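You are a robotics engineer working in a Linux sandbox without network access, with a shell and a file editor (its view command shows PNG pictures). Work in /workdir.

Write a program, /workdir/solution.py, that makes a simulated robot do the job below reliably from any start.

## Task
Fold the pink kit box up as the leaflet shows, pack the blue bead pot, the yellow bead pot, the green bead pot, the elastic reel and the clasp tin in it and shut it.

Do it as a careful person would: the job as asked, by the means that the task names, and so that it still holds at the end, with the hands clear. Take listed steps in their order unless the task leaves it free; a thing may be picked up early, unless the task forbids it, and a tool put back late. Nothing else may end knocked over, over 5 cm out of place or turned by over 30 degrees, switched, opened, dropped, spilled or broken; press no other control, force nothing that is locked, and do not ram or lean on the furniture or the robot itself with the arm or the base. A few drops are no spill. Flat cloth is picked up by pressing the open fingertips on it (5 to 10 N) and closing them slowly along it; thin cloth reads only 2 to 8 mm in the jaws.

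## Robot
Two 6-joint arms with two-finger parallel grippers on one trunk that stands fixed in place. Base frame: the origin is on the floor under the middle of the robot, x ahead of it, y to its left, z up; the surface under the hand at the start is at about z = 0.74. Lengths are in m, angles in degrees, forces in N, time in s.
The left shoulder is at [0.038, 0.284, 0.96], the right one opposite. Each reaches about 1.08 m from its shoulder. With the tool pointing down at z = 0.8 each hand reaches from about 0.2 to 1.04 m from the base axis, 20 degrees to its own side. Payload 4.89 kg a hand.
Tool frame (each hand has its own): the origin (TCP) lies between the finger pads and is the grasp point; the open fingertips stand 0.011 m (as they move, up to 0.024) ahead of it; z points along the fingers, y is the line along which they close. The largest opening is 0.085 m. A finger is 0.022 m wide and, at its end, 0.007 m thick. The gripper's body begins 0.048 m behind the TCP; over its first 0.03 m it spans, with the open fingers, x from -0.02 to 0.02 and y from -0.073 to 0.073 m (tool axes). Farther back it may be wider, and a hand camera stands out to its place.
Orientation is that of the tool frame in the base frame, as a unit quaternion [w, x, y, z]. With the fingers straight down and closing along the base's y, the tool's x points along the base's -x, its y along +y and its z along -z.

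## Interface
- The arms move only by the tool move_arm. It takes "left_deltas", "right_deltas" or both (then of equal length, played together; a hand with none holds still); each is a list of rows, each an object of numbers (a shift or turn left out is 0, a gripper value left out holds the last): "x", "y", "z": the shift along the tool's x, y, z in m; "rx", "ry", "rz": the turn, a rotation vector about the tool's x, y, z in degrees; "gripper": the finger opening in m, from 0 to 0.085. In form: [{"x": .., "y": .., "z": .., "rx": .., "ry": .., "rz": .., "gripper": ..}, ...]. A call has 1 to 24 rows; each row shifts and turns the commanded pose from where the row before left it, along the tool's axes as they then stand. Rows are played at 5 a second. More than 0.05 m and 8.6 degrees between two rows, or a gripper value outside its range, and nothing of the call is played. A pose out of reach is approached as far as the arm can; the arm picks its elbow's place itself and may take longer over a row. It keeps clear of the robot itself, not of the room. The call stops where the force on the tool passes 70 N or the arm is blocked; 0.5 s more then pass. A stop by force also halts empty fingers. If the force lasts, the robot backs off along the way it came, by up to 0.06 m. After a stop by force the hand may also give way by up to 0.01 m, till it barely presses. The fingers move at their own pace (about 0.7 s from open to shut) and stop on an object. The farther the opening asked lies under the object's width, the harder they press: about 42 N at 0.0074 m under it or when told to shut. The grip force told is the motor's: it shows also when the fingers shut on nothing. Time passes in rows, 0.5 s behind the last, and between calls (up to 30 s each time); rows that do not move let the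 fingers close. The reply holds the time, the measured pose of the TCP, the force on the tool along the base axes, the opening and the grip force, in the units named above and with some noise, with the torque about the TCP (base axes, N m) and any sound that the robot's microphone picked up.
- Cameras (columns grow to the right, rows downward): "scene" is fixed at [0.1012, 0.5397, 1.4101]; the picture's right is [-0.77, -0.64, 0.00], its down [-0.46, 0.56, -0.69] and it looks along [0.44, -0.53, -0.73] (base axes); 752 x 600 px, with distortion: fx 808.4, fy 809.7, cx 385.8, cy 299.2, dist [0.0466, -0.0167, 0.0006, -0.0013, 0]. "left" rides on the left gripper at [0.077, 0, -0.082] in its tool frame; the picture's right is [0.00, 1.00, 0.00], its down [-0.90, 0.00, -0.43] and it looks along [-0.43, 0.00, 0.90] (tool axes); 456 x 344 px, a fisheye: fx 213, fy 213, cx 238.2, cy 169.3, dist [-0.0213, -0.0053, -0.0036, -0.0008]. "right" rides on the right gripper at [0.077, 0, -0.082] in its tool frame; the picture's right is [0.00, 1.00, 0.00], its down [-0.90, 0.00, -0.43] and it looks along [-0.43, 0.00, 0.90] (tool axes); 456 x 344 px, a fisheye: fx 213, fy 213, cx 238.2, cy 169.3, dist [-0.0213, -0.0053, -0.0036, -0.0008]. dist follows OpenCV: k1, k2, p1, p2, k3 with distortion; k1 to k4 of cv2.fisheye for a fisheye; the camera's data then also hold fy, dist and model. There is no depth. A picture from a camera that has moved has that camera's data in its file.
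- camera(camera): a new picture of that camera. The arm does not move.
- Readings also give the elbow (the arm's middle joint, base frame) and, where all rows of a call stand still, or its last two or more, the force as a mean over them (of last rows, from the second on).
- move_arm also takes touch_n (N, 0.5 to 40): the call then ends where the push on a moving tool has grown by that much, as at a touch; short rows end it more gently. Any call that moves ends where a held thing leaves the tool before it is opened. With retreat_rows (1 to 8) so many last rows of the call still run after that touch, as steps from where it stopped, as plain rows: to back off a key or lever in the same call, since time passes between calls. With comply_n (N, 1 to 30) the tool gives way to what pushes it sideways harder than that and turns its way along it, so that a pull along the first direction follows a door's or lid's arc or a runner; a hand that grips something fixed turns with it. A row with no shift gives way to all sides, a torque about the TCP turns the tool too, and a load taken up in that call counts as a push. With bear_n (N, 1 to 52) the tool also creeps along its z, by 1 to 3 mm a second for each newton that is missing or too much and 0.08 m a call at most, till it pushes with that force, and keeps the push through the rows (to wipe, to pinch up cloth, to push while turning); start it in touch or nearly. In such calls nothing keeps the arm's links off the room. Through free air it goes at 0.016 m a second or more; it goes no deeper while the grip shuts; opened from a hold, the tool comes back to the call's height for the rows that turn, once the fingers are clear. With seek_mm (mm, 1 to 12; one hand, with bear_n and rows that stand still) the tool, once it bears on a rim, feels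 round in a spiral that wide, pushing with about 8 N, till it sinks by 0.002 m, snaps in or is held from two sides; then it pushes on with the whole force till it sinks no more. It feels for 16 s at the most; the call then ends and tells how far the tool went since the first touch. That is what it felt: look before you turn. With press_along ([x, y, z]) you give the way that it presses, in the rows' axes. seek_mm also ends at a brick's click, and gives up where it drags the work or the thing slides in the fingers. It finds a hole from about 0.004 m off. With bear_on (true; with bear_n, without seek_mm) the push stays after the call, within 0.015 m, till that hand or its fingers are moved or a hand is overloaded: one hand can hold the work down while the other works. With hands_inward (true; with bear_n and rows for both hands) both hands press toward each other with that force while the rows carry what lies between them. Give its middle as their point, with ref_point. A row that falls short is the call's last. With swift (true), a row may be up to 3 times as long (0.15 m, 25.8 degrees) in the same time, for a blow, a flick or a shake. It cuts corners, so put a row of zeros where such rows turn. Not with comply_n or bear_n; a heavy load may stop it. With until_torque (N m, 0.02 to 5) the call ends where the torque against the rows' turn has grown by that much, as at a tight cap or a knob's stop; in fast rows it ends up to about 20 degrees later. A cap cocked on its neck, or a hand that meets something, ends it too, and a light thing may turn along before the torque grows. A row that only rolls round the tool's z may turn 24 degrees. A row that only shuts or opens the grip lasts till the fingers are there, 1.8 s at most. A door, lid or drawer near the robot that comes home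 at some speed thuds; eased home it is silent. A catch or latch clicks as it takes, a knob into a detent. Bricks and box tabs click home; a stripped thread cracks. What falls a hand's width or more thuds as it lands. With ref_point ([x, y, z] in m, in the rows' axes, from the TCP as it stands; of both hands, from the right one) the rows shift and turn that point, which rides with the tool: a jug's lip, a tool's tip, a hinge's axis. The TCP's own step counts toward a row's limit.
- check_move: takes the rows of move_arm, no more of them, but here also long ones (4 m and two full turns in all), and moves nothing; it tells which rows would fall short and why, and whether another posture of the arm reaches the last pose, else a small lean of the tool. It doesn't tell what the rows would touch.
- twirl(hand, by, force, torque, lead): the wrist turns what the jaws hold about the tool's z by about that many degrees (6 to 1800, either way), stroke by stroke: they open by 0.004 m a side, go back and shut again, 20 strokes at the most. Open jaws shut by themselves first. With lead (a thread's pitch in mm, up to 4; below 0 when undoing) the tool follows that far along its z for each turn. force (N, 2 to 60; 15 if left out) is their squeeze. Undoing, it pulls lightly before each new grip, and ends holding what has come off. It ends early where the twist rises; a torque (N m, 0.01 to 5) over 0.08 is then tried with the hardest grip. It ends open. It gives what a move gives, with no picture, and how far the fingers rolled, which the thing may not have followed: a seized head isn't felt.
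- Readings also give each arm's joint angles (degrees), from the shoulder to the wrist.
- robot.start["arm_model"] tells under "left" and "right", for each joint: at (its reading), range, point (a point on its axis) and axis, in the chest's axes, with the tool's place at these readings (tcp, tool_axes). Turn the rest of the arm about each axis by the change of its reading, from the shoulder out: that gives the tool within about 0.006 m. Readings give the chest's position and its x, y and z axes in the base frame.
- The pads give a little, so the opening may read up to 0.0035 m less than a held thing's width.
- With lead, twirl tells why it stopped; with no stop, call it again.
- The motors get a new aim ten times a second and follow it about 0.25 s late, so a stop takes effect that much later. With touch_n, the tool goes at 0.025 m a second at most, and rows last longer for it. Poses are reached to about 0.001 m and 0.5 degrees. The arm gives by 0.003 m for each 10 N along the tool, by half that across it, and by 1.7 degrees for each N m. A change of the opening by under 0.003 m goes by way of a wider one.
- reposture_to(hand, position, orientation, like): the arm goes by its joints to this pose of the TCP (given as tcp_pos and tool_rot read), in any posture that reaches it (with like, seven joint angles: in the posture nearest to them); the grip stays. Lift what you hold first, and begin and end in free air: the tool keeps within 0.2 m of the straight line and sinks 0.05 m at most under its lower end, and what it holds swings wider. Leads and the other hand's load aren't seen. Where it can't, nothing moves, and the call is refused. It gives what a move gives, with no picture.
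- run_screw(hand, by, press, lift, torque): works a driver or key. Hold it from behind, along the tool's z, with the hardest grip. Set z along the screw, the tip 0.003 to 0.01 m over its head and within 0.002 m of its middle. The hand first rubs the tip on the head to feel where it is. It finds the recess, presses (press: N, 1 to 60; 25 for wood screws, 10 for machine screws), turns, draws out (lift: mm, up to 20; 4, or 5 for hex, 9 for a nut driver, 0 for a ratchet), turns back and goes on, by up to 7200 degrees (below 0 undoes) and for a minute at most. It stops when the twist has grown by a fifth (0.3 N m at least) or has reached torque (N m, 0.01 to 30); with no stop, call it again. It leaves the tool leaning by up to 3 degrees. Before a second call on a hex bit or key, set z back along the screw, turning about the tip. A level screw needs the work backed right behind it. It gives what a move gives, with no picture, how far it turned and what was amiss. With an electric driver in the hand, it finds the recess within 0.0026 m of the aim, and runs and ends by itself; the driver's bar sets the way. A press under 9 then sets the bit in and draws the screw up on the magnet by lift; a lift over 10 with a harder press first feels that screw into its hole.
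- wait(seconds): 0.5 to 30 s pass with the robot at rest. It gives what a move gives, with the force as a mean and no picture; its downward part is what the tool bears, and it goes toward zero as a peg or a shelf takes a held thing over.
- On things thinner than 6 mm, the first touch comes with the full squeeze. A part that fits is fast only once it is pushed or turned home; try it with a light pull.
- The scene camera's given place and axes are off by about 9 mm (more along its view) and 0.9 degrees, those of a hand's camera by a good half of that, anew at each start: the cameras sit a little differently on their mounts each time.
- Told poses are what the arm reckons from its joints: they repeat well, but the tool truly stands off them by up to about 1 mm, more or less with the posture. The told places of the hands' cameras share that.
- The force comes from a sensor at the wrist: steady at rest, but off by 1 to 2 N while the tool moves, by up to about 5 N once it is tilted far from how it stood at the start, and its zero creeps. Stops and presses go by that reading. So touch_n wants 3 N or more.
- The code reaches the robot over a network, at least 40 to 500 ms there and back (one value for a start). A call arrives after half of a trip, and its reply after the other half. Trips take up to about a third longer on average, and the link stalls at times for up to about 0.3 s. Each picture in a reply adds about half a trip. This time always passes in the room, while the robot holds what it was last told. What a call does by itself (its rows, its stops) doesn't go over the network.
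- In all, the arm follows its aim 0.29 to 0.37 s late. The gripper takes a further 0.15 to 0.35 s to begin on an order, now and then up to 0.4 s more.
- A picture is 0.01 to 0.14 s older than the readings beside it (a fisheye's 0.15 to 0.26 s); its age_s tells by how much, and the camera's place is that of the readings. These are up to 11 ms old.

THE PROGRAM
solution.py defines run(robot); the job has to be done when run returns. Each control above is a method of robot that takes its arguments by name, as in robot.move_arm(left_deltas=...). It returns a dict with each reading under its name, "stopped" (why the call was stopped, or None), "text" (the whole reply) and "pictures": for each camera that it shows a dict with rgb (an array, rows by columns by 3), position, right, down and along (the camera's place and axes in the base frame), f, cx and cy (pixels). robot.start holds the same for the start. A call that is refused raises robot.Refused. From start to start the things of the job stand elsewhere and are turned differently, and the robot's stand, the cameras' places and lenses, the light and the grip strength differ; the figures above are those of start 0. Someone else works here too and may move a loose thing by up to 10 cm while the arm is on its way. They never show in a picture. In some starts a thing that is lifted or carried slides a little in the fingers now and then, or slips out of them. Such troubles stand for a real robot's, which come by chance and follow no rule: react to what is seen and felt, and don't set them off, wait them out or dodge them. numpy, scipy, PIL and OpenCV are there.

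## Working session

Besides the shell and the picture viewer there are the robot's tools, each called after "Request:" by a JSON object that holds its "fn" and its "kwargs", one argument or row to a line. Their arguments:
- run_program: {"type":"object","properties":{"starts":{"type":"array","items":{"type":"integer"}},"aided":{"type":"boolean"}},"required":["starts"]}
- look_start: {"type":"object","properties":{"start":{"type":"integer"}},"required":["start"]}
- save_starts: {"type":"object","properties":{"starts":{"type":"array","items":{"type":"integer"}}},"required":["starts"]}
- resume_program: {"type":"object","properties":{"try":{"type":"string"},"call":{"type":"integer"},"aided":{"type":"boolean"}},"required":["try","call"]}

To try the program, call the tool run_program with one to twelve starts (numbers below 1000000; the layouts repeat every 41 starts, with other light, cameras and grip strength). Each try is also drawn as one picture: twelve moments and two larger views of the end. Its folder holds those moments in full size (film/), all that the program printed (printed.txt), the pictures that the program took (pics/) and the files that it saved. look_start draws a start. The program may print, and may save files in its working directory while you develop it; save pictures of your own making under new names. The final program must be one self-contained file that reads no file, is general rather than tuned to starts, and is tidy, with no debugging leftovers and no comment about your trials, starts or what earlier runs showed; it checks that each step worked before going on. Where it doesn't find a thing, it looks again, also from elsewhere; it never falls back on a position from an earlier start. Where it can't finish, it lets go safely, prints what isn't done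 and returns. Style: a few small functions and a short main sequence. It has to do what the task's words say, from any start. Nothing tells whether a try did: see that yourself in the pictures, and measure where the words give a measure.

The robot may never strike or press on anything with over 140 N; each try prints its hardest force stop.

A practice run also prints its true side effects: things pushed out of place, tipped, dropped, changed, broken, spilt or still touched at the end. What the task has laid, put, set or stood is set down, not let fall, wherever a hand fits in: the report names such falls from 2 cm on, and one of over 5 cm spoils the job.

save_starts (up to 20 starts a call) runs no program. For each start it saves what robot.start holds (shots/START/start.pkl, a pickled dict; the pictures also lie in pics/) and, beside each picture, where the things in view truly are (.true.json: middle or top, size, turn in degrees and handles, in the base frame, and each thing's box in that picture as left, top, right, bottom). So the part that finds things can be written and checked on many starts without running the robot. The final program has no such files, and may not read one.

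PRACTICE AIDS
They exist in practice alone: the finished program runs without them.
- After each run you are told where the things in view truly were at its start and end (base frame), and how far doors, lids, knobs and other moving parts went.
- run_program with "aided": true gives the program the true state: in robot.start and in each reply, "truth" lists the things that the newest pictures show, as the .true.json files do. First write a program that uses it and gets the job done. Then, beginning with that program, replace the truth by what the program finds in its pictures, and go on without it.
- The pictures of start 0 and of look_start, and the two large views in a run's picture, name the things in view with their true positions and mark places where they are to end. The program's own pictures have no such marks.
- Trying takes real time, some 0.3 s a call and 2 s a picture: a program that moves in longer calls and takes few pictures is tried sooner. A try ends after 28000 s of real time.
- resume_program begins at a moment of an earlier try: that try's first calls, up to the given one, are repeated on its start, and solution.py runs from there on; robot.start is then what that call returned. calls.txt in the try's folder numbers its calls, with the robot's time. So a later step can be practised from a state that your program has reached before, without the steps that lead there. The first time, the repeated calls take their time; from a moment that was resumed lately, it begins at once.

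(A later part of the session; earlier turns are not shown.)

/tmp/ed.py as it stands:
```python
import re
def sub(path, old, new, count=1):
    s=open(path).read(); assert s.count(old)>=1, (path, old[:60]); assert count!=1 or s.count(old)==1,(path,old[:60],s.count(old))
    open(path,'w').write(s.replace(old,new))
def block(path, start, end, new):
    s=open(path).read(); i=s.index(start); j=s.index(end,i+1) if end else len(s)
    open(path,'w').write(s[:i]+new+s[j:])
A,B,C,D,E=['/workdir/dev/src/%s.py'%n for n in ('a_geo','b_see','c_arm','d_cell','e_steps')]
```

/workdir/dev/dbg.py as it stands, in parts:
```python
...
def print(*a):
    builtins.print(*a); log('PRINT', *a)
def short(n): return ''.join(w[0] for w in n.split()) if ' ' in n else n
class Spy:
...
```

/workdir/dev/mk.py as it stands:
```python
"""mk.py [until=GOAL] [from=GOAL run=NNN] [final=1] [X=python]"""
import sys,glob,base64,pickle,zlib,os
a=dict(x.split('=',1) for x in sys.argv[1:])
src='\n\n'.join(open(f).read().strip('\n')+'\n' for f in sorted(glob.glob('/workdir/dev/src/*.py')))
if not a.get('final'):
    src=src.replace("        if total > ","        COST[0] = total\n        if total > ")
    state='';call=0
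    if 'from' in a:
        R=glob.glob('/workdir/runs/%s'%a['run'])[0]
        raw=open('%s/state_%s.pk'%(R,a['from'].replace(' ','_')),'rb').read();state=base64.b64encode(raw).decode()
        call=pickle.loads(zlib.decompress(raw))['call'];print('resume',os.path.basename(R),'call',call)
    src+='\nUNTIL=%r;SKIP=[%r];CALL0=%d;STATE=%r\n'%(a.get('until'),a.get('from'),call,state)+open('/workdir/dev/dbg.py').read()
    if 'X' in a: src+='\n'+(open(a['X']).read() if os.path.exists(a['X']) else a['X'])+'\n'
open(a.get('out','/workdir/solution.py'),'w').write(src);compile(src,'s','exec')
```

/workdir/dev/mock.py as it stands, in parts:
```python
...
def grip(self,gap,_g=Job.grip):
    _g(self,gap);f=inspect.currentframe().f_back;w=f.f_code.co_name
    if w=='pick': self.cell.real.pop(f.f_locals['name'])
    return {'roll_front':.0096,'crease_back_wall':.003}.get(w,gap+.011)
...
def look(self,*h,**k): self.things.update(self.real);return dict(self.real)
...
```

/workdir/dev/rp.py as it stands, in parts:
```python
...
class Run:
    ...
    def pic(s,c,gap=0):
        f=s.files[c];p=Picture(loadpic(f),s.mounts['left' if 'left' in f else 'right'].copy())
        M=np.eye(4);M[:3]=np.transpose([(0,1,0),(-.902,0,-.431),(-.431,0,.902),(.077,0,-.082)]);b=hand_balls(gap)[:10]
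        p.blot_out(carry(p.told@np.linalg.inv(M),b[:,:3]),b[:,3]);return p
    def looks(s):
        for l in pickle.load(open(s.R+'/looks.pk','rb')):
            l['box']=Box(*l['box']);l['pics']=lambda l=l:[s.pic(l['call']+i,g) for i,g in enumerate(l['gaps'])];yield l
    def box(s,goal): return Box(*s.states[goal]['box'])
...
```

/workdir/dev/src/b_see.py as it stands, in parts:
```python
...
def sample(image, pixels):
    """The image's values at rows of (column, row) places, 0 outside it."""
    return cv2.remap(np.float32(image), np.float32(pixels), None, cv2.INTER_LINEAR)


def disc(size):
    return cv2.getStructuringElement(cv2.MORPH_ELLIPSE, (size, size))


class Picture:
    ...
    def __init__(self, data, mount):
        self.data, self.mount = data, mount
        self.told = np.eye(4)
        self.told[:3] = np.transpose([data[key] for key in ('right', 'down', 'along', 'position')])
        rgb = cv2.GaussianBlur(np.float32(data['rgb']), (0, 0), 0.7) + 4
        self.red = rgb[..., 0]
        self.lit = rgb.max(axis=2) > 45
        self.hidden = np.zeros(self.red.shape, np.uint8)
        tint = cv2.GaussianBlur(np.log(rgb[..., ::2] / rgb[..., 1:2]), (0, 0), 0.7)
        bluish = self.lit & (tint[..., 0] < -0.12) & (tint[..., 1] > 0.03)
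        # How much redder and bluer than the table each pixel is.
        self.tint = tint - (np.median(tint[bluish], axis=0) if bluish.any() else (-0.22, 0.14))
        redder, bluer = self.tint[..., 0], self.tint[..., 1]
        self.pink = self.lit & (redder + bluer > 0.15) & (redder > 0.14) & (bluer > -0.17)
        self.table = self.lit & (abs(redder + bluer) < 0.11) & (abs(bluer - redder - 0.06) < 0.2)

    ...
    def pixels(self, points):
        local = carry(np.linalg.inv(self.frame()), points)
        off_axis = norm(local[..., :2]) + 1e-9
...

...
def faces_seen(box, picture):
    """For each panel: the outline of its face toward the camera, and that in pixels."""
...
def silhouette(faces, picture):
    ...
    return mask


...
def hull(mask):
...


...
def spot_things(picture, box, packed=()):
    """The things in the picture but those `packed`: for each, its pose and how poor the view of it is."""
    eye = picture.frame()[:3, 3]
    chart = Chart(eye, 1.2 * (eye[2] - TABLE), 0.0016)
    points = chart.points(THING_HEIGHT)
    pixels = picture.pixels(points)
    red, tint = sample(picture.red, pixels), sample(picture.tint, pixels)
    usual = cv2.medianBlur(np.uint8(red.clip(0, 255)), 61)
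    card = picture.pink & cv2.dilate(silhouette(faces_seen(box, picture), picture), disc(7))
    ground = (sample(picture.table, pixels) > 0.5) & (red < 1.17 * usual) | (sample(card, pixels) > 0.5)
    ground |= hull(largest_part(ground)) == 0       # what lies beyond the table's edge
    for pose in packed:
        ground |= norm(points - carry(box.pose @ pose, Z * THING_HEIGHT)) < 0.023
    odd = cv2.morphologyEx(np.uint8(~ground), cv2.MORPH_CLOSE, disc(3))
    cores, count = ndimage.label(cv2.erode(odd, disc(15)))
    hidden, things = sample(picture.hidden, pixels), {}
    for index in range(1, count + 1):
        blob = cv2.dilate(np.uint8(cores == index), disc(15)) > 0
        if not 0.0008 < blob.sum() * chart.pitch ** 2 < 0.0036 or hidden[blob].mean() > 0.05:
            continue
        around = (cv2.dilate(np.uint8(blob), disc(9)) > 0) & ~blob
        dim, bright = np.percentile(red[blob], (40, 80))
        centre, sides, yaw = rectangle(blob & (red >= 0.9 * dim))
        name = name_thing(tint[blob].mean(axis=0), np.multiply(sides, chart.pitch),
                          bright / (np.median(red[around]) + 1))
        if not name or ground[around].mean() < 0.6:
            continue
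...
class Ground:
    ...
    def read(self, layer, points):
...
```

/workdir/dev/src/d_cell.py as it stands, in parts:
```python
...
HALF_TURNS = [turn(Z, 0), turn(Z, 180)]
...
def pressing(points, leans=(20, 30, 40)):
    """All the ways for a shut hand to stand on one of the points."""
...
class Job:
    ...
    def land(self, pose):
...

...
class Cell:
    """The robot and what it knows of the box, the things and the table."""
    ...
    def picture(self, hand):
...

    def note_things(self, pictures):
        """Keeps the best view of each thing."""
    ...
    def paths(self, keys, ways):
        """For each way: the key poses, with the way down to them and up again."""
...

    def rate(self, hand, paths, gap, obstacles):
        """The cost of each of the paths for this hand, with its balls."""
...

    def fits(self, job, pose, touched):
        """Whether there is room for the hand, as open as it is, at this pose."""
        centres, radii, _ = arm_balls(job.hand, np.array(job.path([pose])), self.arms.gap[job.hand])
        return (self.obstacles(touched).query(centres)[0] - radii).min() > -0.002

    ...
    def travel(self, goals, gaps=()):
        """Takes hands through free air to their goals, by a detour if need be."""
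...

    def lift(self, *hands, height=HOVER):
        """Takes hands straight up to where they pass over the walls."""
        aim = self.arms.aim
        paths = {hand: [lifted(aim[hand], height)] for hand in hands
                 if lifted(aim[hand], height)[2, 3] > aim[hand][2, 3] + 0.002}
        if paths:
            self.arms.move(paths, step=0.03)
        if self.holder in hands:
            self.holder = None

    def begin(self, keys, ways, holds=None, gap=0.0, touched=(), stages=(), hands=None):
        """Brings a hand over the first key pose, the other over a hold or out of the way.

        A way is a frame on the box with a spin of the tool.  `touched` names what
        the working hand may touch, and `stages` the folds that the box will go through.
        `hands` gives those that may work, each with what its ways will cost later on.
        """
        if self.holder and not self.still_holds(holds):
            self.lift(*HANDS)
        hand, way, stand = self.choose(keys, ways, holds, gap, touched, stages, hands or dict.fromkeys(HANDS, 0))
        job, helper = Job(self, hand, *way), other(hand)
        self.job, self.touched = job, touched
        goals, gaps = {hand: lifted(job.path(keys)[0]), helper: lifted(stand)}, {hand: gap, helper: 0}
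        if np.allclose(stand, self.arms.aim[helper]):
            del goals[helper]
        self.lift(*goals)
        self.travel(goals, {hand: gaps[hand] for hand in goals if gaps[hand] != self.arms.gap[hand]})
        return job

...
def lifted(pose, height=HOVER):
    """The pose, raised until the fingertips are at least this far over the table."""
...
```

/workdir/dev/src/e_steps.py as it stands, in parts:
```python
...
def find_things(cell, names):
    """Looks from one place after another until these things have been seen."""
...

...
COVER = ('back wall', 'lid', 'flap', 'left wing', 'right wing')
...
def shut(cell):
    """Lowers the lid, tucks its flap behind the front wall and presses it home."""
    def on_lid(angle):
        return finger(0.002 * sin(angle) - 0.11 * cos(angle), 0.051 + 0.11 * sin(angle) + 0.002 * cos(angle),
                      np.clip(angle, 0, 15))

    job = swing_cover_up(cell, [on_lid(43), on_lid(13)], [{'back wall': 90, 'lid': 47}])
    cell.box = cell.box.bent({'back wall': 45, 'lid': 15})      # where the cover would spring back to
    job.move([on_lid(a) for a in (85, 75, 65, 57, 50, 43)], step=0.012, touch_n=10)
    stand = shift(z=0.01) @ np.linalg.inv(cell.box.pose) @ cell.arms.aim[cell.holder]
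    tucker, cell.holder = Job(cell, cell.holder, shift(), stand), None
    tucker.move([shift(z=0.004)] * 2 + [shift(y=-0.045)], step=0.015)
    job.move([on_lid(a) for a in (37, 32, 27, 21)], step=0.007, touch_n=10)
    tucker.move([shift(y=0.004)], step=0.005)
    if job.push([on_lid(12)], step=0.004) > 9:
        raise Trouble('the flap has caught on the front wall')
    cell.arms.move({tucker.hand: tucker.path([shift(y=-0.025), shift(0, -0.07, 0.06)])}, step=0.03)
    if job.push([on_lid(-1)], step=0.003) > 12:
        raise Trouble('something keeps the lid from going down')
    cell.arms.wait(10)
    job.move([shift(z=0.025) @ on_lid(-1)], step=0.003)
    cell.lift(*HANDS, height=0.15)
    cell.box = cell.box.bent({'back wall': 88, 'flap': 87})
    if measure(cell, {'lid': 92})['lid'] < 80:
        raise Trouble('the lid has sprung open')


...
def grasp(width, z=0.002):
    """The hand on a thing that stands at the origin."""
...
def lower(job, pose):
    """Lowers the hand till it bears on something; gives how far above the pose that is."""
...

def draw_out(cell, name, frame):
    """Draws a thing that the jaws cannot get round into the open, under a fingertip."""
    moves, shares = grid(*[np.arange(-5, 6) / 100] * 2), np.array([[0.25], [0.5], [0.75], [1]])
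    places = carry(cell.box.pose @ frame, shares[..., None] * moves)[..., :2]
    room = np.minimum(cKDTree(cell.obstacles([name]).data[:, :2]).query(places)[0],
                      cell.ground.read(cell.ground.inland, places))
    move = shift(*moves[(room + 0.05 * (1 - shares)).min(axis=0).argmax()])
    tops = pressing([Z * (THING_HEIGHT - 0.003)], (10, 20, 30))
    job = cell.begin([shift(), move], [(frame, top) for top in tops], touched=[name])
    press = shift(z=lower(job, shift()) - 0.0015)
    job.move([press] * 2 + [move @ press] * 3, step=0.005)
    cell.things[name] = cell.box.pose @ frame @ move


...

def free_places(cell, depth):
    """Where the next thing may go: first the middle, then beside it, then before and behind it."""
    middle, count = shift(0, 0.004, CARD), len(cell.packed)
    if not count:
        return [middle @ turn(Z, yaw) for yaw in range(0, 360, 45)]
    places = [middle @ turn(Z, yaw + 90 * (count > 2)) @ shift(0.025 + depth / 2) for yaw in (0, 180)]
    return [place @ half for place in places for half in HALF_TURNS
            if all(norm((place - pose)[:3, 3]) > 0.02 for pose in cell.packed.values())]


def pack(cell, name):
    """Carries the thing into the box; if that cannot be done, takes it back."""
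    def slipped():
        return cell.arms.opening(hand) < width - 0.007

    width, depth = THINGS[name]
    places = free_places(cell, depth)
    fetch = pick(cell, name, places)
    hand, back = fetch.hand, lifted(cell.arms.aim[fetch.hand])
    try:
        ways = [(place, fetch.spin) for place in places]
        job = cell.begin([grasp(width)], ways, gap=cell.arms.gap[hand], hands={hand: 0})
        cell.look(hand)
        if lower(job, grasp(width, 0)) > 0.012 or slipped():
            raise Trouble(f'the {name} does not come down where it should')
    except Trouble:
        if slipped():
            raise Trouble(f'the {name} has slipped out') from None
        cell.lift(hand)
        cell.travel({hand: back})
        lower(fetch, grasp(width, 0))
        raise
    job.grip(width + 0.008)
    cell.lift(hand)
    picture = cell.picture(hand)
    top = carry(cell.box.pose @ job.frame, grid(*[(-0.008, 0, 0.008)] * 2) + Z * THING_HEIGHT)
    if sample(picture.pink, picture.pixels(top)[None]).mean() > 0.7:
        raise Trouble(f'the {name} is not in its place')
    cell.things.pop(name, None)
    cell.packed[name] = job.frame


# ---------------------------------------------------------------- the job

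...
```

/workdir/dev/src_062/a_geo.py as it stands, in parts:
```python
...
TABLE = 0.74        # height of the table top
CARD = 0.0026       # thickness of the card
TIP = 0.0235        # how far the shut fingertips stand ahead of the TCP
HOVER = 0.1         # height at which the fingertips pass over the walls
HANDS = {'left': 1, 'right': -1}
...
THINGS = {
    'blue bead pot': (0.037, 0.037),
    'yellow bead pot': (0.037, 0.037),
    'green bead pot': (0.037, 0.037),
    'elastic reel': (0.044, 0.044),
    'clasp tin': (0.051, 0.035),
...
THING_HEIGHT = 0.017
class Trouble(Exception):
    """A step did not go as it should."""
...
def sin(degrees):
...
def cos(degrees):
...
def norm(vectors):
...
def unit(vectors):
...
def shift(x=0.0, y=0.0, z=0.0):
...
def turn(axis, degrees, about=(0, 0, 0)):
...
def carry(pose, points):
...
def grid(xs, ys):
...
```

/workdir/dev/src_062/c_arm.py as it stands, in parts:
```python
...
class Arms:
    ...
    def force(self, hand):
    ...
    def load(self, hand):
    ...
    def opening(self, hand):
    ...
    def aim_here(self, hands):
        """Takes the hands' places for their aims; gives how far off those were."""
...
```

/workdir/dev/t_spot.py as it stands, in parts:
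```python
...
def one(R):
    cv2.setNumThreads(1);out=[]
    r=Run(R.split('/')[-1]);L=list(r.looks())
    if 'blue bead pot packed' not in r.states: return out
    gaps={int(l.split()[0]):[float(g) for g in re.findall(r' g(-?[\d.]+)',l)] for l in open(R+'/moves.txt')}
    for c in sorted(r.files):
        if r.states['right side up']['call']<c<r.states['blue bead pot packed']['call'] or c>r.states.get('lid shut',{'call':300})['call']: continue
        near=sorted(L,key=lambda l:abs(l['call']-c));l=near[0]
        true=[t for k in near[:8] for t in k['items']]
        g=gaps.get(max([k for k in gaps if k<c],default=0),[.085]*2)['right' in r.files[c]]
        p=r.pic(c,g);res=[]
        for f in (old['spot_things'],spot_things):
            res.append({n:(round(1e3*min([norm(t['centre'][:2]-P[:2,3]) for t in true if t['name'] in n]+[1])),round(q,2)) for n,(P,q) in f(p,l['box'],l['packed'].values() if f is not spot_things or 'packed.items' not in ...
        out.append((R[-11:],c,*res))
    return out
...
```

View /workdir/dev/m.png

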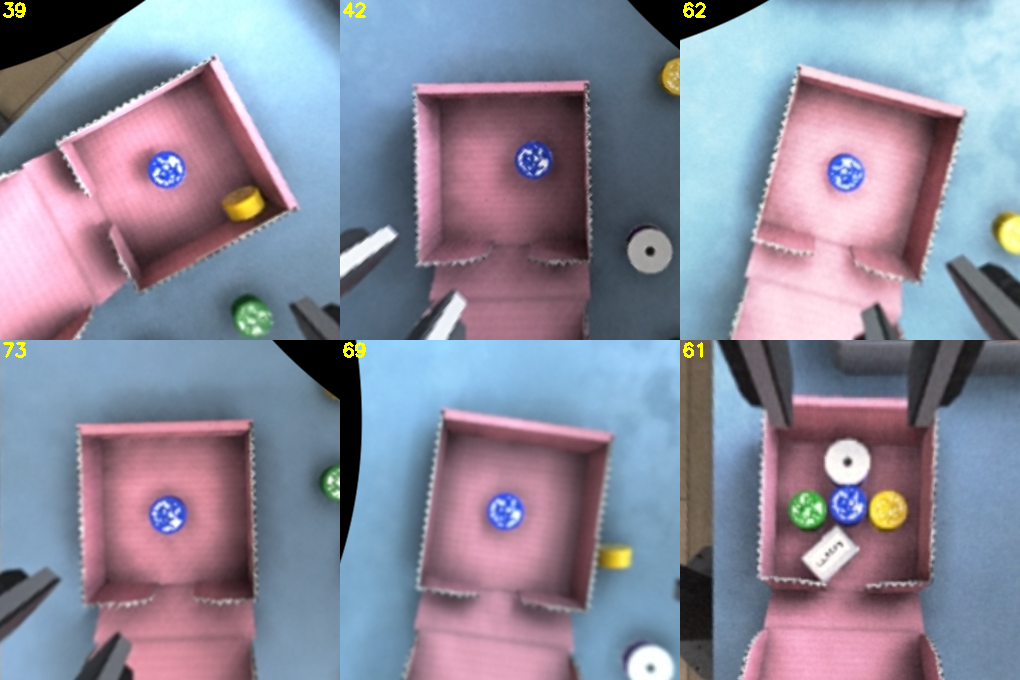

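```bash
cd /workdir; cp -r dev/src dev/src_064; python3 - <<'E'
exec(open('/tmp/ed.py').read())
block(B,"    card = picture.pink & cv2.dilate(","    ground |= hull(",'''    inside = silhouette(faces_seen(box, picture), picture)
    card, table = picture.pink & cv2.dilate(inside, disc(7)), picture.table & ~cv2.erode(inside, disc(11))
    ground = (sample(table, pixels) > 0.5) & (red < 1.17 * usual) | (sample(card, pixels) > 0.5)
''')
sub(B,"(redder > 0.14) & (bluer > -0.17)","(redder > bluer.clip(0.14)) & (bluer > -0.17)")
E
sed -i "s/near\[:8\]/near[:4]/" dev/t_spot.py; time python3 dev/t_spot.py src_064 063 064_start42 064_start69 064_start39| sed 's/np.float64//g' | head -20; cp -r dev/src dev/src_tmp;  python3 - <<'E'
exec(open('/tmp/ed.py').read())
sub(B,"disc(15)","disc(11)",2)
sub(B,"0.0008 <","0.0006 <")
E
python3 dev/t_spot.py src_tmp 063 064_start42 064_start69 064_start39| sed 's/np.float64//g' | head -20; python3 -c "
import pickle;o=pickle.load(open('/tmp/spot.pk','rb'))
for i in (2,3): print(sum('yellow bead pot' in x[i] for x in o if x[0].endswith('39') and 256<=x[1]<=290),sum('blue bead pot' in x[i] for x in o if x[0].endswith('42') and 223<=x[1]<=256))"; grep FINAL runs/064_start39/log.txt
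```

```text
old 720 pics; good 1295 rough 24 false 10
new 720 pics; good 1295 rough 24 false 10
old 720 pics; good 1295 rough 24 false 10
new 720 pics; good 1288 rough 27 false 14
('063_start51', 249)   LOST {'elastic reel': (1, (0.37))}
('063_start56', 267) NEWFALSE {'elastic reel': (105, (0.48))}  
('064_start39', 1) NEWFALSE {'yellow bead pot': (363, (0.54))}  
('064_start39', 11) NEWFALSE {'yellow bead pot': (359, (0.82))}  
('064_start39', 14) NEWFALSE {'yellow bead pot': (361, (0.42))}  
('064_start39', 268) NEWFALSE {'yellow bead pot': (361, (1.0))}  
('064_start39', 297) NEWFALSE {'yellow bead pot': (372, (1.0))}  
('064_start39', 355) NEWFALSE {'yellow bead pot': (371, (0.99))}  
('064_start39', 384) NEWFALSE {'yellow bead pot': (372, (1.0))}  
('064_start39', 444)   LOST {'yellow bead pot': (2, (0.25))}
('064_start39', 455)   LOST {'yellow bead pot': (3, (0.28))}
('064_start69', 14) NEWFALSE {'yellow bead pot': (336, (0.48))}  
0 18
1 17
FINAL fw90 wt82 iw97 bw36 lid93 flap86 rs90 rw91 rfe90 rbe90 ls90 lw91 lfe90 lbe89
FINAL 505 b-61,-51,21 b4,0,11 b40,5,11 c1,44,11 e-49,4,11
real	1m1.788s
user	1m48.332s
sys	0m8.981s
```

```bash
cd /workdir; cp dev/src_064/b_see.py dev/src/b_see.py; rm -r dev/src_tmp; cat > /tmp/t2.py <<'E'
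exec(open('/workdir/dev/rp.py').read())
for s,c in ((42,224),(62,235),(73,216)):
    r=Run('064_start%d'%s);l=[l for l in r.looks() if l['call']==c-1][0]
    cs=[k for k in r.files if c-1<=k<c+30];print(s,len(cs),sum('blue bead pot' in spot_things(r.pic(k),l['box']) for k in cs))
E
python3 /tmp/t2.py; python3 - <<'E'
exec(open('/tmp/ed.py').read())
sub(B,"(redder > 0.14) & (bluer > -0.17)","(redder > bluer.clip(0.14)) & (bluer > -0.17)")
E
python3 /tmp/t2.py; cat dev/x_shut.py; grep -n "shut" runs/063_start45/moves.txt | head -5 | cut -c1-60; sed -n '299,303p' runs/063_start45/calls.txt | cut -c1-250
```

```text
42 22 0
62 22 0
73 22 0
42 22 16
62 22 3
73 22 12
def peek(cell, tag=''):
    spy = cell.arms.robot; last = spy.last
    spy.camera(camera='scene')
    log('   peek', spy.n, tag, *['%s=%.1f' % (short(n), spy.truth[n]['now']) for n in (*COVER, 'left side', 'right side', 'front wall') if n in spy.truth and spy.truth[n]['n'] == spy.n], 'box', np.array(spy.truth['pink kit box']['centre'][:2]) * 1e3, *['%s F%s' % (h[0], np.array(last[h + '_wrist_force'])) for h in HANDS])
def peeking(on):
    def mv(self, poses, **o):
        try: _jm(self, poses, **o)
        finally: peek(self.cell)
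    Job.move = mv if on else _jm
_jm = Job.move
208:297 651.6 shut>swing_cover_up>begin_held l5 F[ 0.1  0.5 
209:298 653.6 shut>swing_cover_up l0 F[ 0.5 -0.2 13.2] g0.00
210:299 658.3 shut>swing_cover_up l0 F[ 0.7 -0.6 12.9] g0.00
211:300 663.1 shut l0 F[ 0.9 -0.4 12.9] g0.0000 r12 F[ 0.1 -
212:301 664.0 shut l6 F[ 1.5 -0.8  0.8] g0.0000 r0 F[0.8 1. 
299 658.3 s move_arm
300 663.1 s move_arm
301 664.0 s move_arm
302 665.9 s move_arm
303 666.0 s camera
```

```bash
cd /workdir; python3 - <<'E'
exec(open('/tmp/ed.py').read())
block(E,"def draw_out(","# ---------------------------------------------------------------- the job",'''def free_places(cell, depth):
    """Where the next thing may go: the middle, else beside it, before or behind it, or anywhere."""
    middle = shift(0, 0.004, CARD)
    choices = [[middle @ turn(Z, yaw) for yaw in (0, 45, 90, 135)]]
    choices += [[middle @ turn(Z, yaw) @ shift(0.025 + depth / 2) for yaw in pair]
                for pair in ((0, 180), (90, 270))]
    choices += [[shift(*step) @ place for step in grid(*[np.arange(-2, 3) * 0.021] * 2)
                 for place in choices[0]]]
    for places in choices:
        for pose in cell.packed.values():
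            places = [place for place in places if norm((place - pose)[:2, 3]) > 0.022 + depth / 2]
        if places:
            return [place @ half for place in places for half in HALF_TURNS]
    raise Trouble('no place in the box is free')


def reach_for(cell, name, places):
    """Brings an open hand over the thing, in a grasp that suits one of the `places`."""
    width = THINGS[name][0]
    yaws = range(0, 360, 180 if name == 'clasp tin' else 20)
    tilts = [shift(z=-0.011 * abs(sin(tilt))) @ turn(Y, tilt, 0.022 * Z) for tilt in (0, -20, 20, -38, 38)]
    placings = [cell.paths([grasp(width)], product(places, [tilt])) for tilt in tilts]
    obstacles = cell.obstacles([name])
    later = {hand: [cell.rate(hand, paths, width, obstacles)[0].min() for paths in placings] * len(yaws)
             for hand in HANDS}
    planned = None
    for _ in range(4):
        find_things(cell, [name])
        if name not in cell.things:
            raise Trouble(f'the {name} is not to be seen')
        before, planned = planned, cell.things.pop(name)
        frame = np.linalg.inv(cell.box.pose) @ planned
        ways = [(frame @ turn(Z, yaw), tilt) for yaw in yaws for tilt in tilts]
        job = cell.begin([grasp(width)], ways, gap=width + 0.022, hands=later)
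        seen = cell.note_things([cell.picture(job.hand)]).get(name, before)
        if seen is not None and norm((seen - planned)[:3, 3]) < 0.012:
            break
    else:
        raise Trouble(f'the {name} is not where it seemed to be')
    twist = np.degrees(np.arctan(planned[:3, 1] @ seen[:3, 0] / (planned[:3, 0] @ seen[:3, 0] + 1e-9)))
    job.frame = np.linalg.inv(cell.box.pose) @ shift(*(seen - planned)[:3, 3]) @ cell.box.pose @ job.frame
    job.frame = job.frame @ turn(Z, twist * (name == 'clasp tin'))
    cell.things.pop(name, None)
    return job


def draw_out(cell, frame):
    """Draws a thing that the jaws cannot get round into the open; gives its new frame."""
    moves, shares = grid(*[np.arange(-5, 6) / 100] * 2), np.array([[0.25], [0.5], [0.75], [1]])
    places = carry(cell.box.pose @ frame, shares[..., None] * moves)[..., :2]
    room = np.minimum(cKDTree(cell.obstacles().data[:, :2]).query(places)[0],
                      cell.ground.read(cell.ground.inland, places))
    move = shift(*moves[(room + 0.05 * (1 - shares)).min(axis=0).argmax()])
    tops = pressing([Z * (THING_HEIGHT - 0.003)], (10, 20, 30))
    job = cell.begin([shift(), move], [(frame, top) for top in tops])
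    press = shift(z=lower(job, shift()) - 0.0015)
    job.move([press] * 2 + [move @ press] * 3, step=0.005)
    return frame @ move


def take(job, name):
    """Grips the thing round its side, or by its faces if it lies on edge; gives the opening."""
    job.land(grasp(THINGS[name][0]))
    for width in (THINGS[name][0], THING_HEIGHT):
        held = job.grip(width - 0.012)
        if abs(held + 0.001 - width) < 0.005:
            return held
    raise Trouble(f'the fingers missed the {name}')


def bring(cell, name, fetch, places):
    """Carries the thing to one of the places and gives that; failing that, takes it back."""
    def slipped():
        return cell.arms.opening(hand) < held - 0.006

    hand, width, held = fetch.hand, THINGS[name][0], take(fetch, name)
    back = lifted(cell.arms.aim[hand])
    try:
        ways = [(place, fetch.spin) for place in places]
        job = cell.begin([grasp(width)], ways, gap=cell.arms.gap[hand], hands={hand: 0})
        cell.look(hand)
        if lower(job, grasp(width, 0)) > 0.012 or slipped():
            raise Trouble(f'the {name} does not come down where it should')
    except Trouble:
        if slipped():
            raise Trouble(f'the {name} has slipped out') from None
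        cell.lift(hand)
        cell.travel({hand: back})
        lower(fetch, grasp(width, 0))
        raise
    job.grip(held + 0.008)
    cell.lift(hand)
    picture = cell.picture(hand)
    top = carry(cell.box.pose @ job.frame, grid(*[(-0.008, 0, 0.008)] * 2) + Z * THING_HEIGHT)
    if sample(picture.pink, picture.pixels(top)[None]).mean() > 0.7:
        raise Trouble(f'the {name} is not in its place')
    return job.frame


def pack(cell, name):
    """Puts the thing in the box; one that has fallen in among the others stays there."""
    width, depth = THINGS[name]
    places = free_places(cell, depth)
    fetch = reach_for(cell, name, places)
    if len(cell.failed) > 3 or cell.fits(fetch, grasp(width)):
        place = bring(cell, name, fetch, places)
    else:
        place = draw_out(cell, fetch.frame)
    if abs(place[:2, 3]).max() > 0.07:
        cell.things[name] = cell.box.pose @ place
        raise Trouble(f'the {name} first had to be drawn into the open')
    cell.things.pop(name, None)
    cell.packed[name] = place


''')
sub(D,"def fits(self, job, pose, touched):","def fits(self, job, pose):")
sub(D,"self.obstacles(touched).query(centres)[0] - radii).min() > -0.002","self.obstacles().query(centres)[0] - radii).min() > -0.002")
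E
python3 dev/mock.py 3 | tail -1
cat > dev/x_rel.py <<'E'
def run(robot):
    spy=Spy(robot);cell=Cell(spy);a=cell.arms
    def peek(tag):
        spy.camera(camera='scene');T=spy.truth
        print(tag,*['%s=%.1f'%(short(n),T[n]['now']) for n in (*COVER,'front wall','wall top') if n in T and T[n]['n']==spy.n],[(np.array(T[n]['centre'])*1e3) for n in ('right side',) if n in T],a.force('left'),a.force('right'),a.reading.get('stopped'))
    peek('start');spy.camera(camera='left');spy.camera(camera='right')
    yaw=115;out=np.array([sin(yaw),-cos(yaw),0]);p=a.aim['left']
    a.move({'left':[shift(z=.014)@p]*2+[shift(*(.045*out+.01*Z))@p]},step=.015)
    peek('after')
E
python3 dev/mk.py X=dev/x_rel.py; python3 - <<'E'
exec(open('/workdir/dev/rp.py').read())
b=Run('063_start45').box('lid shut');print(b.pose[:3,3]*1e3,np.degrees(np.arctan2(b.pose[1,0],b.pose[0,0])))
E
```

```text
3  yaw 126 x 0.57 t 549 cpu 15  fi(1,-6,-5)
[629.9  77.9 740. ] 118.56121924481978
```

Request:
{"fn": "resume_program", "kwargs": {
  "try": "063_start45",
  "call": 300,
  "aided": true
}}

```text
start 45: the program ran to its end; ended at 666 s after 5 calls; force stops 0; side effects: kit box lid is still touched; picture: runs/065_start45/film.png
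truly, at the start (base frame, m): pink kit box middle [0.616, 0.07, 0.741], turned 111.0 degrees; bead pot middle [0.941, 0.058, 0.748], turned -154.0 degrees; pink kit box inside top [0.615, 0.069, 0.743], turned 111.0 degrees; bead pot middle [0.794, -0.042, 0.748], turned -111.0 degrees; bead pot middle [0.734, -0.108, 0.748], turned 148.0 degrees; elastic reel middle [0.589, -0.137, 0.748], turned -143.0 degrees; clasp tin middle [0.58, -0.227, 0.748], turned -7.0 degrees; pink kit box right side middle [0.58, 0.164, 0.741], turned to -0.0 degrees (shut 90.0, open 0.0); pink kit box right front ear middle [0.68, 0.203, 0.741], turned to -0.0 degrees (shut 90.0, open 0.0); leaflet middle [0.839, -0.254, 0.873], turned -124.0 degrees; pink kit box front wall middle [0.716, 0.108, 0.741], turned to -0.0 degrees (shut 90.0, open 0.0); pink kit box right back ear middle [0.481, 0.126, 0.741], turned to 0.0 degrees (shut 90.0, open 0.0); pink kit box wall top middle [0.742, 0.118, 0.741], turned to -0.0 degrees (shut 90.0, open 0.0); pink kit box inner wall middle [0.768, 0.128, 0.741], turned to 0.0 degrees (shut 90.0, open 0.0); pink kit box back wall middle [0.517, 0.031, 0.741], turned to -0.0 degrees (shut 90.0, open 0.0); pink kit box left side middle [0.653, -0.025, 0.741], turned to -0.0 degrees (shut 90.0, open 0.0)
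truly, at the end (base frame, m): pink kit box middle [0.629, 0.078, 0.741], turned 119.0 degrees; bead pot middle [0.646, 0.04, 0.751], turned -162.0 degrees; bead pot middle [0.605, 0.115, 0.751], turned 137.0 degrees; pink kit box lid middle [0.608, 0.066, 0.843], turned to 47.0 degrees (shut 90.0, open 0.0); pink kit box wall top middle [0.698, 0.115, 0.792], turned to 83.1 degrees (shut 90.0, open 0.0); pink kit box left lid wing middle [0.656, 0.01, 0.831], turned to 89.3 degrees (shut 90.0, open 0.0); pink kit box lid flap middle [0.673, 0.101, 0.885], turned to 72.7 degrees (shut 90.0, open 0.0); pink kit box front wall middle [0.701, 0.117, 0.767], turned to 89.5 degrees (shut 90.0, open 0.0); pink kit box right lid wing middle [0.587, 0.136, 0.831], turned to 91.0 degrees (shut 90.0, open 0.0); pink kit box left side middle [0.666, 0.01, 0.767], turned to 89.7 degrees (shut 90.0, open 0.0); pink kit box left back ear middle [0.584, -0.003, 0.767], turned to 90.0 degrees (shut 90.0, open 0.0); pink kit box back wall middle [0.558, 0.039, 0.767], turned to 90.5 degrees (shut 90.0, open 0.0); pink kit box right back ear middle [0.537, 0.083, 0.767], turned to 90.0 degrees (shut 90.0, open 0.0); pink kit box right side middle [0.593, 0.145, 0.767], turned to 89.7 degrees (shut 90.0, open 0.0); orange t-shirt middle [0.963, 0.273, 0.77], its own corners (two of the hem, then the upper outer ends) [[0.97, 0.255, 0.745], [0.987, 0.321, 0.745], [0.997, 0.362, 0.749], [0.958, 0.175, 0.745]], the middle of its top edge [1.044, 0.355, 0.745], 24% lying open; grey basket middle [0.969, 0.29, 0.76], turned -135.0 degrees
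truly, parts that move: pink kit box right side turns from 90 (shut) to 0 (open) degrees: -0 at the start, -0 to 146.5 on the way, 89.7 at the end; pink kit box right front ear turns from 90 (shut) to 0 (open) degrees: -0 at the start, -27.9 to 169.3 on the way, 89.6 at the end; pink kit box front wall turns from 90 (shut) to 0 (open) degrees: -0 at the start, -0.1 to 90.6 on the way, 89.5 at the end; pink kit box right back ear turns from 90 (shut) to 0 (open) degrees: 0 at the start, -27.9 to 168.7 on the way, 90 at the end; pink kit box wall top turns from 90 (shut) to 0 (open) degrees: -0 at the start, -0 to 97.8 on the way, 83.1 at the end; pink kit box inner wall turns from 90 (shut) to 0 (open) degrees: 0 at the start, 0 to 100 on the way, 96.2 at the end; pink kit box back wall turns from 90 (shut) to 0 (open) degrees: -0 at the start, -0.2 to 90.5 on the way, 90.5 at the end; pink kit box left side turns from 90 (shut) to 0 (open) degrees: -0 at the start, -0 to 146.9 on the way, 89.7 at the end
start lid=46.6 flap=72.7 lw=89.3 rw=91.0 fw=89.7 wt=82.9 [] [ 0.9 -0.4 12.9] [ 0.1 -0.1  1.4] None
after bw=90.5 lid=47.0 flap=72.7 lw=89.3 rw=91.0 fw=89.5 wt=83.1 [array([593., 145., 767.])] [ 0.5 -1.3  0.2] [0.6 0.3 1.9] None
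```

```bash
cd /workdir; ls runs/065_start45/pics/*.png; python3 -c "
import cv2,glob
f=sorted(glob.glob('runs/065_start45/pics/*scene.png'))[-2];a=cv2.imread(f);l=cv2.imread(sorted(glob.glob('runs/065_start45/pics/*left.png'))[-1])
a=cv2.resize(a,(431,344),interpolation=cv2.INTER_AREA);cv2.imwrite('dev/m.png',cv2.resize(cv2.hconcat([a,l]),None,fx=1.3,fy=1.3))"; for r in runs/06[1234]_*; do awk -v r=$r '/== lid shut/{p=1} p&&/choose/{print r,$3,$5,$7,$8,$(NF-6),$(NF-5),$(NF-3);exit}' $r/log.txt; done | cut -d' ' -f2- | sed 's/\[//g; s/\]//g; s/-0\./0./' | sort | uniq -c | sort -rn
```

```text
runs/065_start45/pics/344_scene.png
runs/065_start45/pics/345_left.png
runs/065_start45/pics/346_right.png
runs/065_start45/pics/348_scene.png
     35 right 0 -3. 8.2 -26. yaw |
      2 right 180 -3. 8.2 -26. yaw |
      2 right 0 3. 8.2 -26. yaw |
      1 right 0 -3. 8.2 -18. yaw |
      1 left 0 0. 8.2 -26. yaw |
```

View /workdir/dev/m.png

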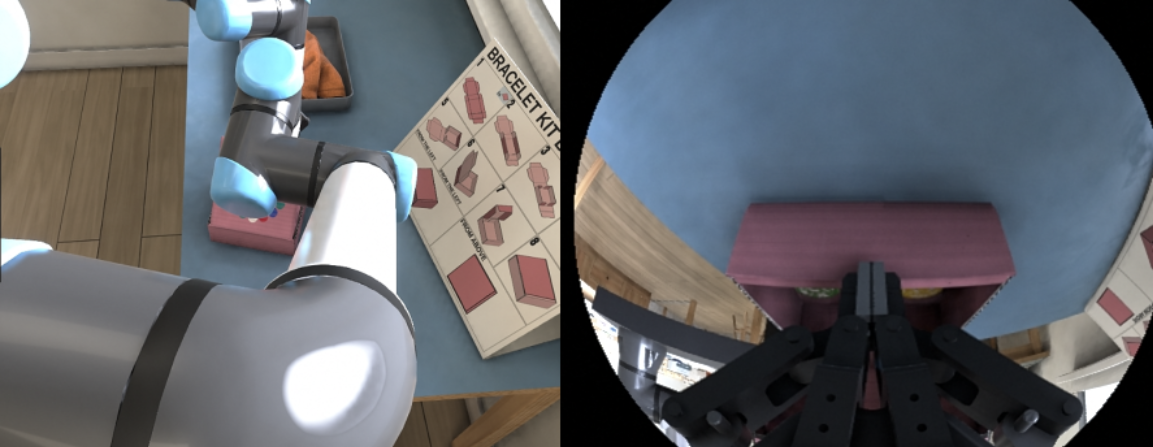

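```bash
cd /workdir; cat > dev/x_rel.py <<'E'
def run(robot):
    spy=Spy(robot);cell=Cell(spy);a=cell.arms;p=a.aim['left'];rng=np.random.default_rng(1);res={}
    a.move({'left':[shift(z=.016)@p]*2},step=.005);a.aim_here(['left'])
    for k in range(60):
        q=shift(*rng.uniform(-.002,.002,2))@p
        a.move({'left':[shift(z=.006)@q,shift(z=-rng.uniform(.004,.008))@q]},step=.004);f=a.force('left')[2];q=a.aim['left']
        kind=('fast','slow')[k%2]
        ok=a.move({'left':[shift(z=.014)@q]*2},step=.015 if kind=='fast' else .003)
        res.setdefault(kind,[]).append('%.0f%s'%(f,'' if ok else '!'))
        if not ok: a.move({'left':[shift(z=.012)@p]*2},step=.005)
    for k in res: print(k,*res[k])
E
python3 dev/mk.py X=dev/x_rel.py
```

```text
(no output)
```

Request:
{"fn": "resume_program", "kwargs": {
  "try": "063_start45",
  "call": 300
}}

```text
start 45: the program ran to its end; ended at 855 s after 125 calls; force stops 4, the hardest at 70 N; side effects: kit box lid is still touched; picture: runs/066_start45/film.png
truly, at the start (base frame, m): pink kit box middle [0.616, 0.07, 0.741], turned 111.0 degrees; bead pot middle [0.941, 0.058, 0.748], turned -154.0 degrees; pink kit box inside top [0.615, 0.069, 0.743], turned 111.0 degrees; bead pot middle [0.794, -0.042, 0.748], turned -111.0 degrees; bead pot middle [0.734, -0.108, 0.748], turned 148.0 degrees; elastic reel middle [0.589, -0.137, 0.748], turned -143.0 degrees; clasp tin middle [0.58, -0.227, 0.748], turned -7.0 degrees; pink kit box right side middle [0.58, 0.164, 0.741], turned to -0.0 degrees (shut 90.0, open 0.0); pink kit box right front ear middle [0.68, 0.203, 0.741], turned to -0.0 degrees (shut 90.0, open 0.0); leaflet middle [0.839, -0.254, 0.873], turned -124.0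 degrees; pink kit box front wall middle [0.716, 0.108, 0.741], turned to -0.0 degrees (shut 90.0, open 0.0); pink kit box right back ear middle [0.481, 0.126, 0.741], turned to 0.0 degrees (shut 90.0, open 0.0); pink kit box wall top middle [0.742, 0.118, 0.741], turned to -0.0 degrees (shut 90.0, open 0.0); pink kit box inner wall middle [0.768, 0.128, 0.741], turned to 0.0 degrees (shut 90.0, open 0.0); pink kit box back wall middle [0.517, 0.031, 0.741], turned to -0.0 degrees (shut 90.0, open 0.0); pink kit box left side middle [0.653, -0.025, 0.741], turned to -0.0 degrees (shut 90.0, open 0.0)
truly, at the end (base frame, m): pink kit box middle [0.629, 0.077, 0.741], turned 120.0 degrees; bead pot middle [0.646, 0.04, 0.751], turned -161.0 degrees; bead pot middle [0.604, 0.115, 0.751], turned 138.0 degrees; pink kit box wall top middle [0.697, 0.117, 0.792], turned to 85.3 degrees (shut 90.0, open 0.0); pink kit box lid middle [0.607, 0.065, 0.844], turned to 46.6 degrees (shut 90.0, open 0.0); pink kit box front wall middle [0.699, 0.118, 0.767], turned to 89.4 degrees (shut 90.0, open 0.0); pink kit box left lid wing middle [0.656, 0.01, 0.832], turned to 89.1 degrees (shut 90.0, open 0.0); pink kit box right lid wing middle [0.584, 0.135, 0.832], turned to 90.9 degrees (shut 90.0, open 0.0); pink kit box left side middle [0.667, 0.011, 0.767], turned to 89.5 degrees (shut 90.0, open 0.0); pink kit box left back ear middle [0.585, -0.004, 0.767], turned to 90.0 degrees (shut 90.0, open 0.0); pink kit box right side middle [0.59, 0.144, 0.767], turned to 89.5 degrees (shut 90.0, open 0.0); pink kit box back wall middle [0.558, 0.037, 0.767], turned to 90.5 degrees (shut 90.0, open 0.0); pink kit box right back ear middle [0.537, 0.08, 0.767], turned to 90.0 degrees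 (shut 90.0, open 0.0); orange t-shirt middle [0.963, 0.273, 0.77], its own corners (two of the hem, then the upper outer ends) [[0.97, 0.255, 0.745], [0.987, 0.321, 0.745], [0.997, 0.362, 0.749], [0.958, 0.175, 0.745]], the middle of its top edge [1.044, 0.355, 0.745], 24% lying open; grey basket middle [0.969, 0.29, 0.76], turned -135.0 degrees; leaflet middle [0.839, -0.254, 0.873], turned -124.0 degrees
truly, parts that move: pink kit box right side turns from 90 (shut) to 0 (open) degrees: -0 at the start, -0 to 89.7 on the way, 89.5 at the end; pink kit box right front ear turns from 90 (shut) to 0 (open) degrees: -0 at the start, -0 to -0 on the way, -0 at the end; pink kit box front wall turns from 90 (shut) to 0 (open) degrees: -0 at the start, -0 to 89.7 on the way, 89.4 at the end; pink kit box right back ear turns from 90 (shut) to 0 (open) degrees: 0 at the start, 0 to 90 on the way, 90 at the end; pink kit box wall top turns from 90 (shut) to 0 (open) degrees: -0 at the start, -0 to 85.3 on the way, 85.3 at the end; pink kit box inner wall turns from 90 (shut) to 0 (open) degrees: 0 at the start, 0 to 0 on the way, 0 at the end; pink kit box back wall turns from 90 (shut) to 0 (open) degrees: -0 at the start, -0 to 90.5 on the way, 90.5 at the end; pink kit box left side turns from 90 (shut) to 0 (open) degrees: -0 at the start, -0 to 89.7 on the way, 89.5 at the end
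fast 9 13 13 18 10! 13 13 14 14 17 17 17 11 11 14 12 13 12 9 10 13 11 10 8 9 7 11 12 14 9
slow 11 13 13 17! 18 14 16 15 14 10 11 10 19! 9 10 12 10 9 16 11 11 13 13 9 8 12 14! 17 11 9
```

```bash
cd /workdir; cat > dev/x_rel.py <<'E'
def run(robot):
    spy=Spy(robot);cell=Cell(spy);a=cell.arms;p=a.aim['left'];rng=np.random.default_rng(2);res={}
    axis=-p[:3,2];out=unit(axis*(1,1,0))
    a.move({'left':[shift(*.016*axis)@p]*2},step=.005);a.aim_here(['left'])
    for k in range(150):
        q=shift(*rng.uniform(-.002,.002,2))@p
        ok0=a.move({'left':[shift(z=.009)@q]*2+[shift(z=-rng.uniform(.004,.008))@q]},step=.006);f=a.force('left')[2];q=a.aim['left']
        kind=('axis','out')[k%2]
        ok=a.move({'left':[shift(*.016*(axis if kind=='axis' else unit(axis+.6*out)))@q]*2},step=.02)
        res.setdefault(kind,[]).append((f,ok0,ok))
        if not ok: a.move({'left':[shift(z=.012)@p]*2},step=.005)
    for k in res: r=np.array(res[k]);print(k,len(r),r[:,0].min(),r[:,0].mean(),'press stops',(1-r[:,1]).sum(),'release stops',(1-r[:,2]).sum())
E
python3 dev/mk.py X=dev/x_rel.py
```

```text
(no output)
```

Request:
{"fn": "resume_program", "kwargs": {
  "try": "063_start45",
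  "call": 300
}}

```text
start 45: the program ran to its end; ended at 1115 s after 301 calls; force stops 0; side effects: kit box lid is still touched; picture: runs/067_start45/film.png
truly, at the start (base frame, m): pink kit box middle [0.616, 0.07, 0.741], turned 111.0 degrees; bead pot middle [0.941, 0.058, 0.748], turned -154.0 degrees; pink kit box inside top [0.615, 0.069, 0.743], turned 111.0 degrees; bead pot middle [0.794, -0.042, 0.748], turned -111.0 degrees; bead pot middle [0.734, -0.108, 0.748], turned 148.0 degrees; elastic reel middle [0.589, -0.137, 0.748], turned -143.0 degrees; clasp tin middle [0.58, -0.227, 0.748], turned -7.0 degrees; pink kit box right side middle [0.58, 0.164, 0.741], turned to -0.0 degrees (shut 90.0, open 0.0); pink kit box right front ear middle [0.68, 0.203, 0.741], turned to -0.0 degrees (shut 90.0, open 0.0); leaflet middle [0.839, -0.254, 0.873], turned -124.0 degrees; pink kit box front wall middle [0.716, 0.108, 0.741], turned to -0.0 degrees (shut 90.0, open 0.0); pink kit box right back ear middle [0.481, 0.126, 0.741], turned to 0.0 degrees (shut 90.0, open 0.0); pink kit box wall top middle [0.742, 0.118, 0.741], turned to -0.0 degrees (shut 90.0, open 0.0); pink kit box inner wall middle [0.768, 0.128, 0.741], turned to 0.0 degrees (shut 90.0, open 0.0); pink kit box back wall middle [0.517, 0.031, 0.741], turned to -0.0 degrees (shut 90.0, open 0.0); pink kit box left side middle [0.653, -0.025, 0.741], turned to -0.0 degrees (shut 90.0, open 0.0)
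truly, at the end (base frame, m): pink kit box middle [0.632, 0.076, 0.741], turned 119.0 degrees; bead pot middle [0.649, 0.039, 0.751], turned -162.0 degrees; bead pot middle [0.608, 0.114, 0.751], turned 137.0 degrees; pink kit box wall top middle [0.701, 0.114, 0.792], turned to 84.6 degrees (shut 90.0, open 0.0); pink kit box lid middle [0.61, 0.064, 0.844], turned to 46.0 degrees (shut 90.0, open 0.0); pink kit box front wall middle [0.704, 0.116, 0.767], turned to 89.4 degrees (shut 90.0, open 0.0); pink kit box left lid wing middle [0.659, 0.008, 0.833], turned to 88.9 degrees (shut 90.0, open 0.0); pink kit box right lid wing middle [0.589, 0.134, 0.833], turned to 90.7 degrees (shut 90.0, open 0.0); pink kit box left side middle [0.67, 0.009, 0.767], turned to 89.3 degrees (shut 90.0, open 0.0); pink kit box left back ear middle [0.588, -0.004, 0.767], turned to 90.0 degrees (shut 90.0, open 0.0); pink kit box right side middle [0.595, 0.144, 0.767], turned to 89.2 degrees (shut 90.0, open 0.0); pink kit box back wall middle [0.561, 0.037, 0.767], turned to 90.5 degrees (shut 90.0, open 0.0); pink kit box right back ear middle [0.54, 0.081, 0.767], turned to 90.0 degrees (shut 90.0, open 0.0); orange t-shirt middle [0.963, 0.273, 0.77], its own corners (two of the hem, then the upper outer ends) [[0.97, 0.255, 0.745], [0.987, 0.321, 0.745], [0.997, 0.362, 0.749], [0.958, 0.175, 0.745]], the middle of its top edge [1.044, 0.355, 0.745], 24% lying open; grey basket middle [0.969, 0.29, 0.76], turned -135.0 degrees; leaflet middle [0.839, -0.254, 0.873], turned -124.0 degrees
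truly, parts that move: pink kit box right side turns from 90 (shut) to 0 (open) degrees: -0 at the start, -0 to 89.7 on the way, 89.2 at the end; pink kit box right front ear turns from 90 (shut) to 0 (open) degrees: -0 at the start, -0 to -0 on the way, -0 at the end; pink kit box front wall turns from 90 (shut) to 0 (open) degrees: -0 at the start, -0 to 89.7 on the way, 89.4 at the end; pink kit box right back ear turns from 90 (shut) to 0 (open) degrees: 0 at the start, 0 to 90 on the way, 90 at the end; pink kit box wall top turns from 90 (shut) to 0 (open) degrees: -0 at the start, -0 to 84.6 on the way, 84.6 at the end; pink kit box inner wall turns from 90 (shut) to 0 (open) degrees: 0 at the start, 0 to 0 on the way, 0 at the end; pink kit box back wall turns from 90 (shut) to 0 (open) degrees: -0 at the start, -0 to 90.5 on the way, 90.5 at the end; pink kit box left side turns from 90 (shut) to 0 (open) degrees: -0 at the start, -0 to 89.7 on the way, 89.3 at the end
axis 75 8.5 16.953333333333337 press stops 0.0 release stops 0.0
out 75 8.3 16.978666666666665 press stops 0.0 release stops 0.0
```

```bash
cd /workdir; python3 - <<'E'
exec(open('/tmp/ed.py').read())
block(D,"    def lift(self","    def begin(",'''    def lift(self, *hands, height=HOVER):
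        """Takes hands straight up to where they pass over the walls."""
        aim, holder = self.arms.aim, self.holder
        if holder in hands:
            self.holder = None
            if carry(aim[holder], Z * TIP)[2] > TABLE + 0.03:     # do not scrape over a wall's edge
                self.arms.move({holder: [aim[holder] @ shift(z=-0.016)]})
        paths = {hand: [lifted(aim[hand], height)] for hand in hands
                 if lifted(aim[hand], height)[2, 3] > aim[hand][2, 3] + 0.002}
        if paths:
            self.arms.move(paths, step=0.03)

''')
sub(E,"tucker.move([shift(z=0.004)] * 2 + [shift(y=-0.045)], step=0.015)","tucker.move([shift(0, -0.008, 0.004)] * 2 + [shift(y=-0.045)], step=0.017)")
E
cp -r dev/src dev/src_068; python3 dev/mock.py 7 | tail -1; python3 dev/mk.py; awk 'length>120{print FILENAME":"FNR": "length}' dev/src/*.py; awk 'length>110' dev/src/*.py | wc -l;  awk 'length>100' dev/src/*.py | wc -l; python3 -m pyflakes --version
```

```text
7 TL yaw 170 x 0.42 t 584 cpu 19  rsu(3,2,0) rwi(-2,-5,-5) fi(-1,0,10)
16
61
python3.13: No module named pyflakes
```

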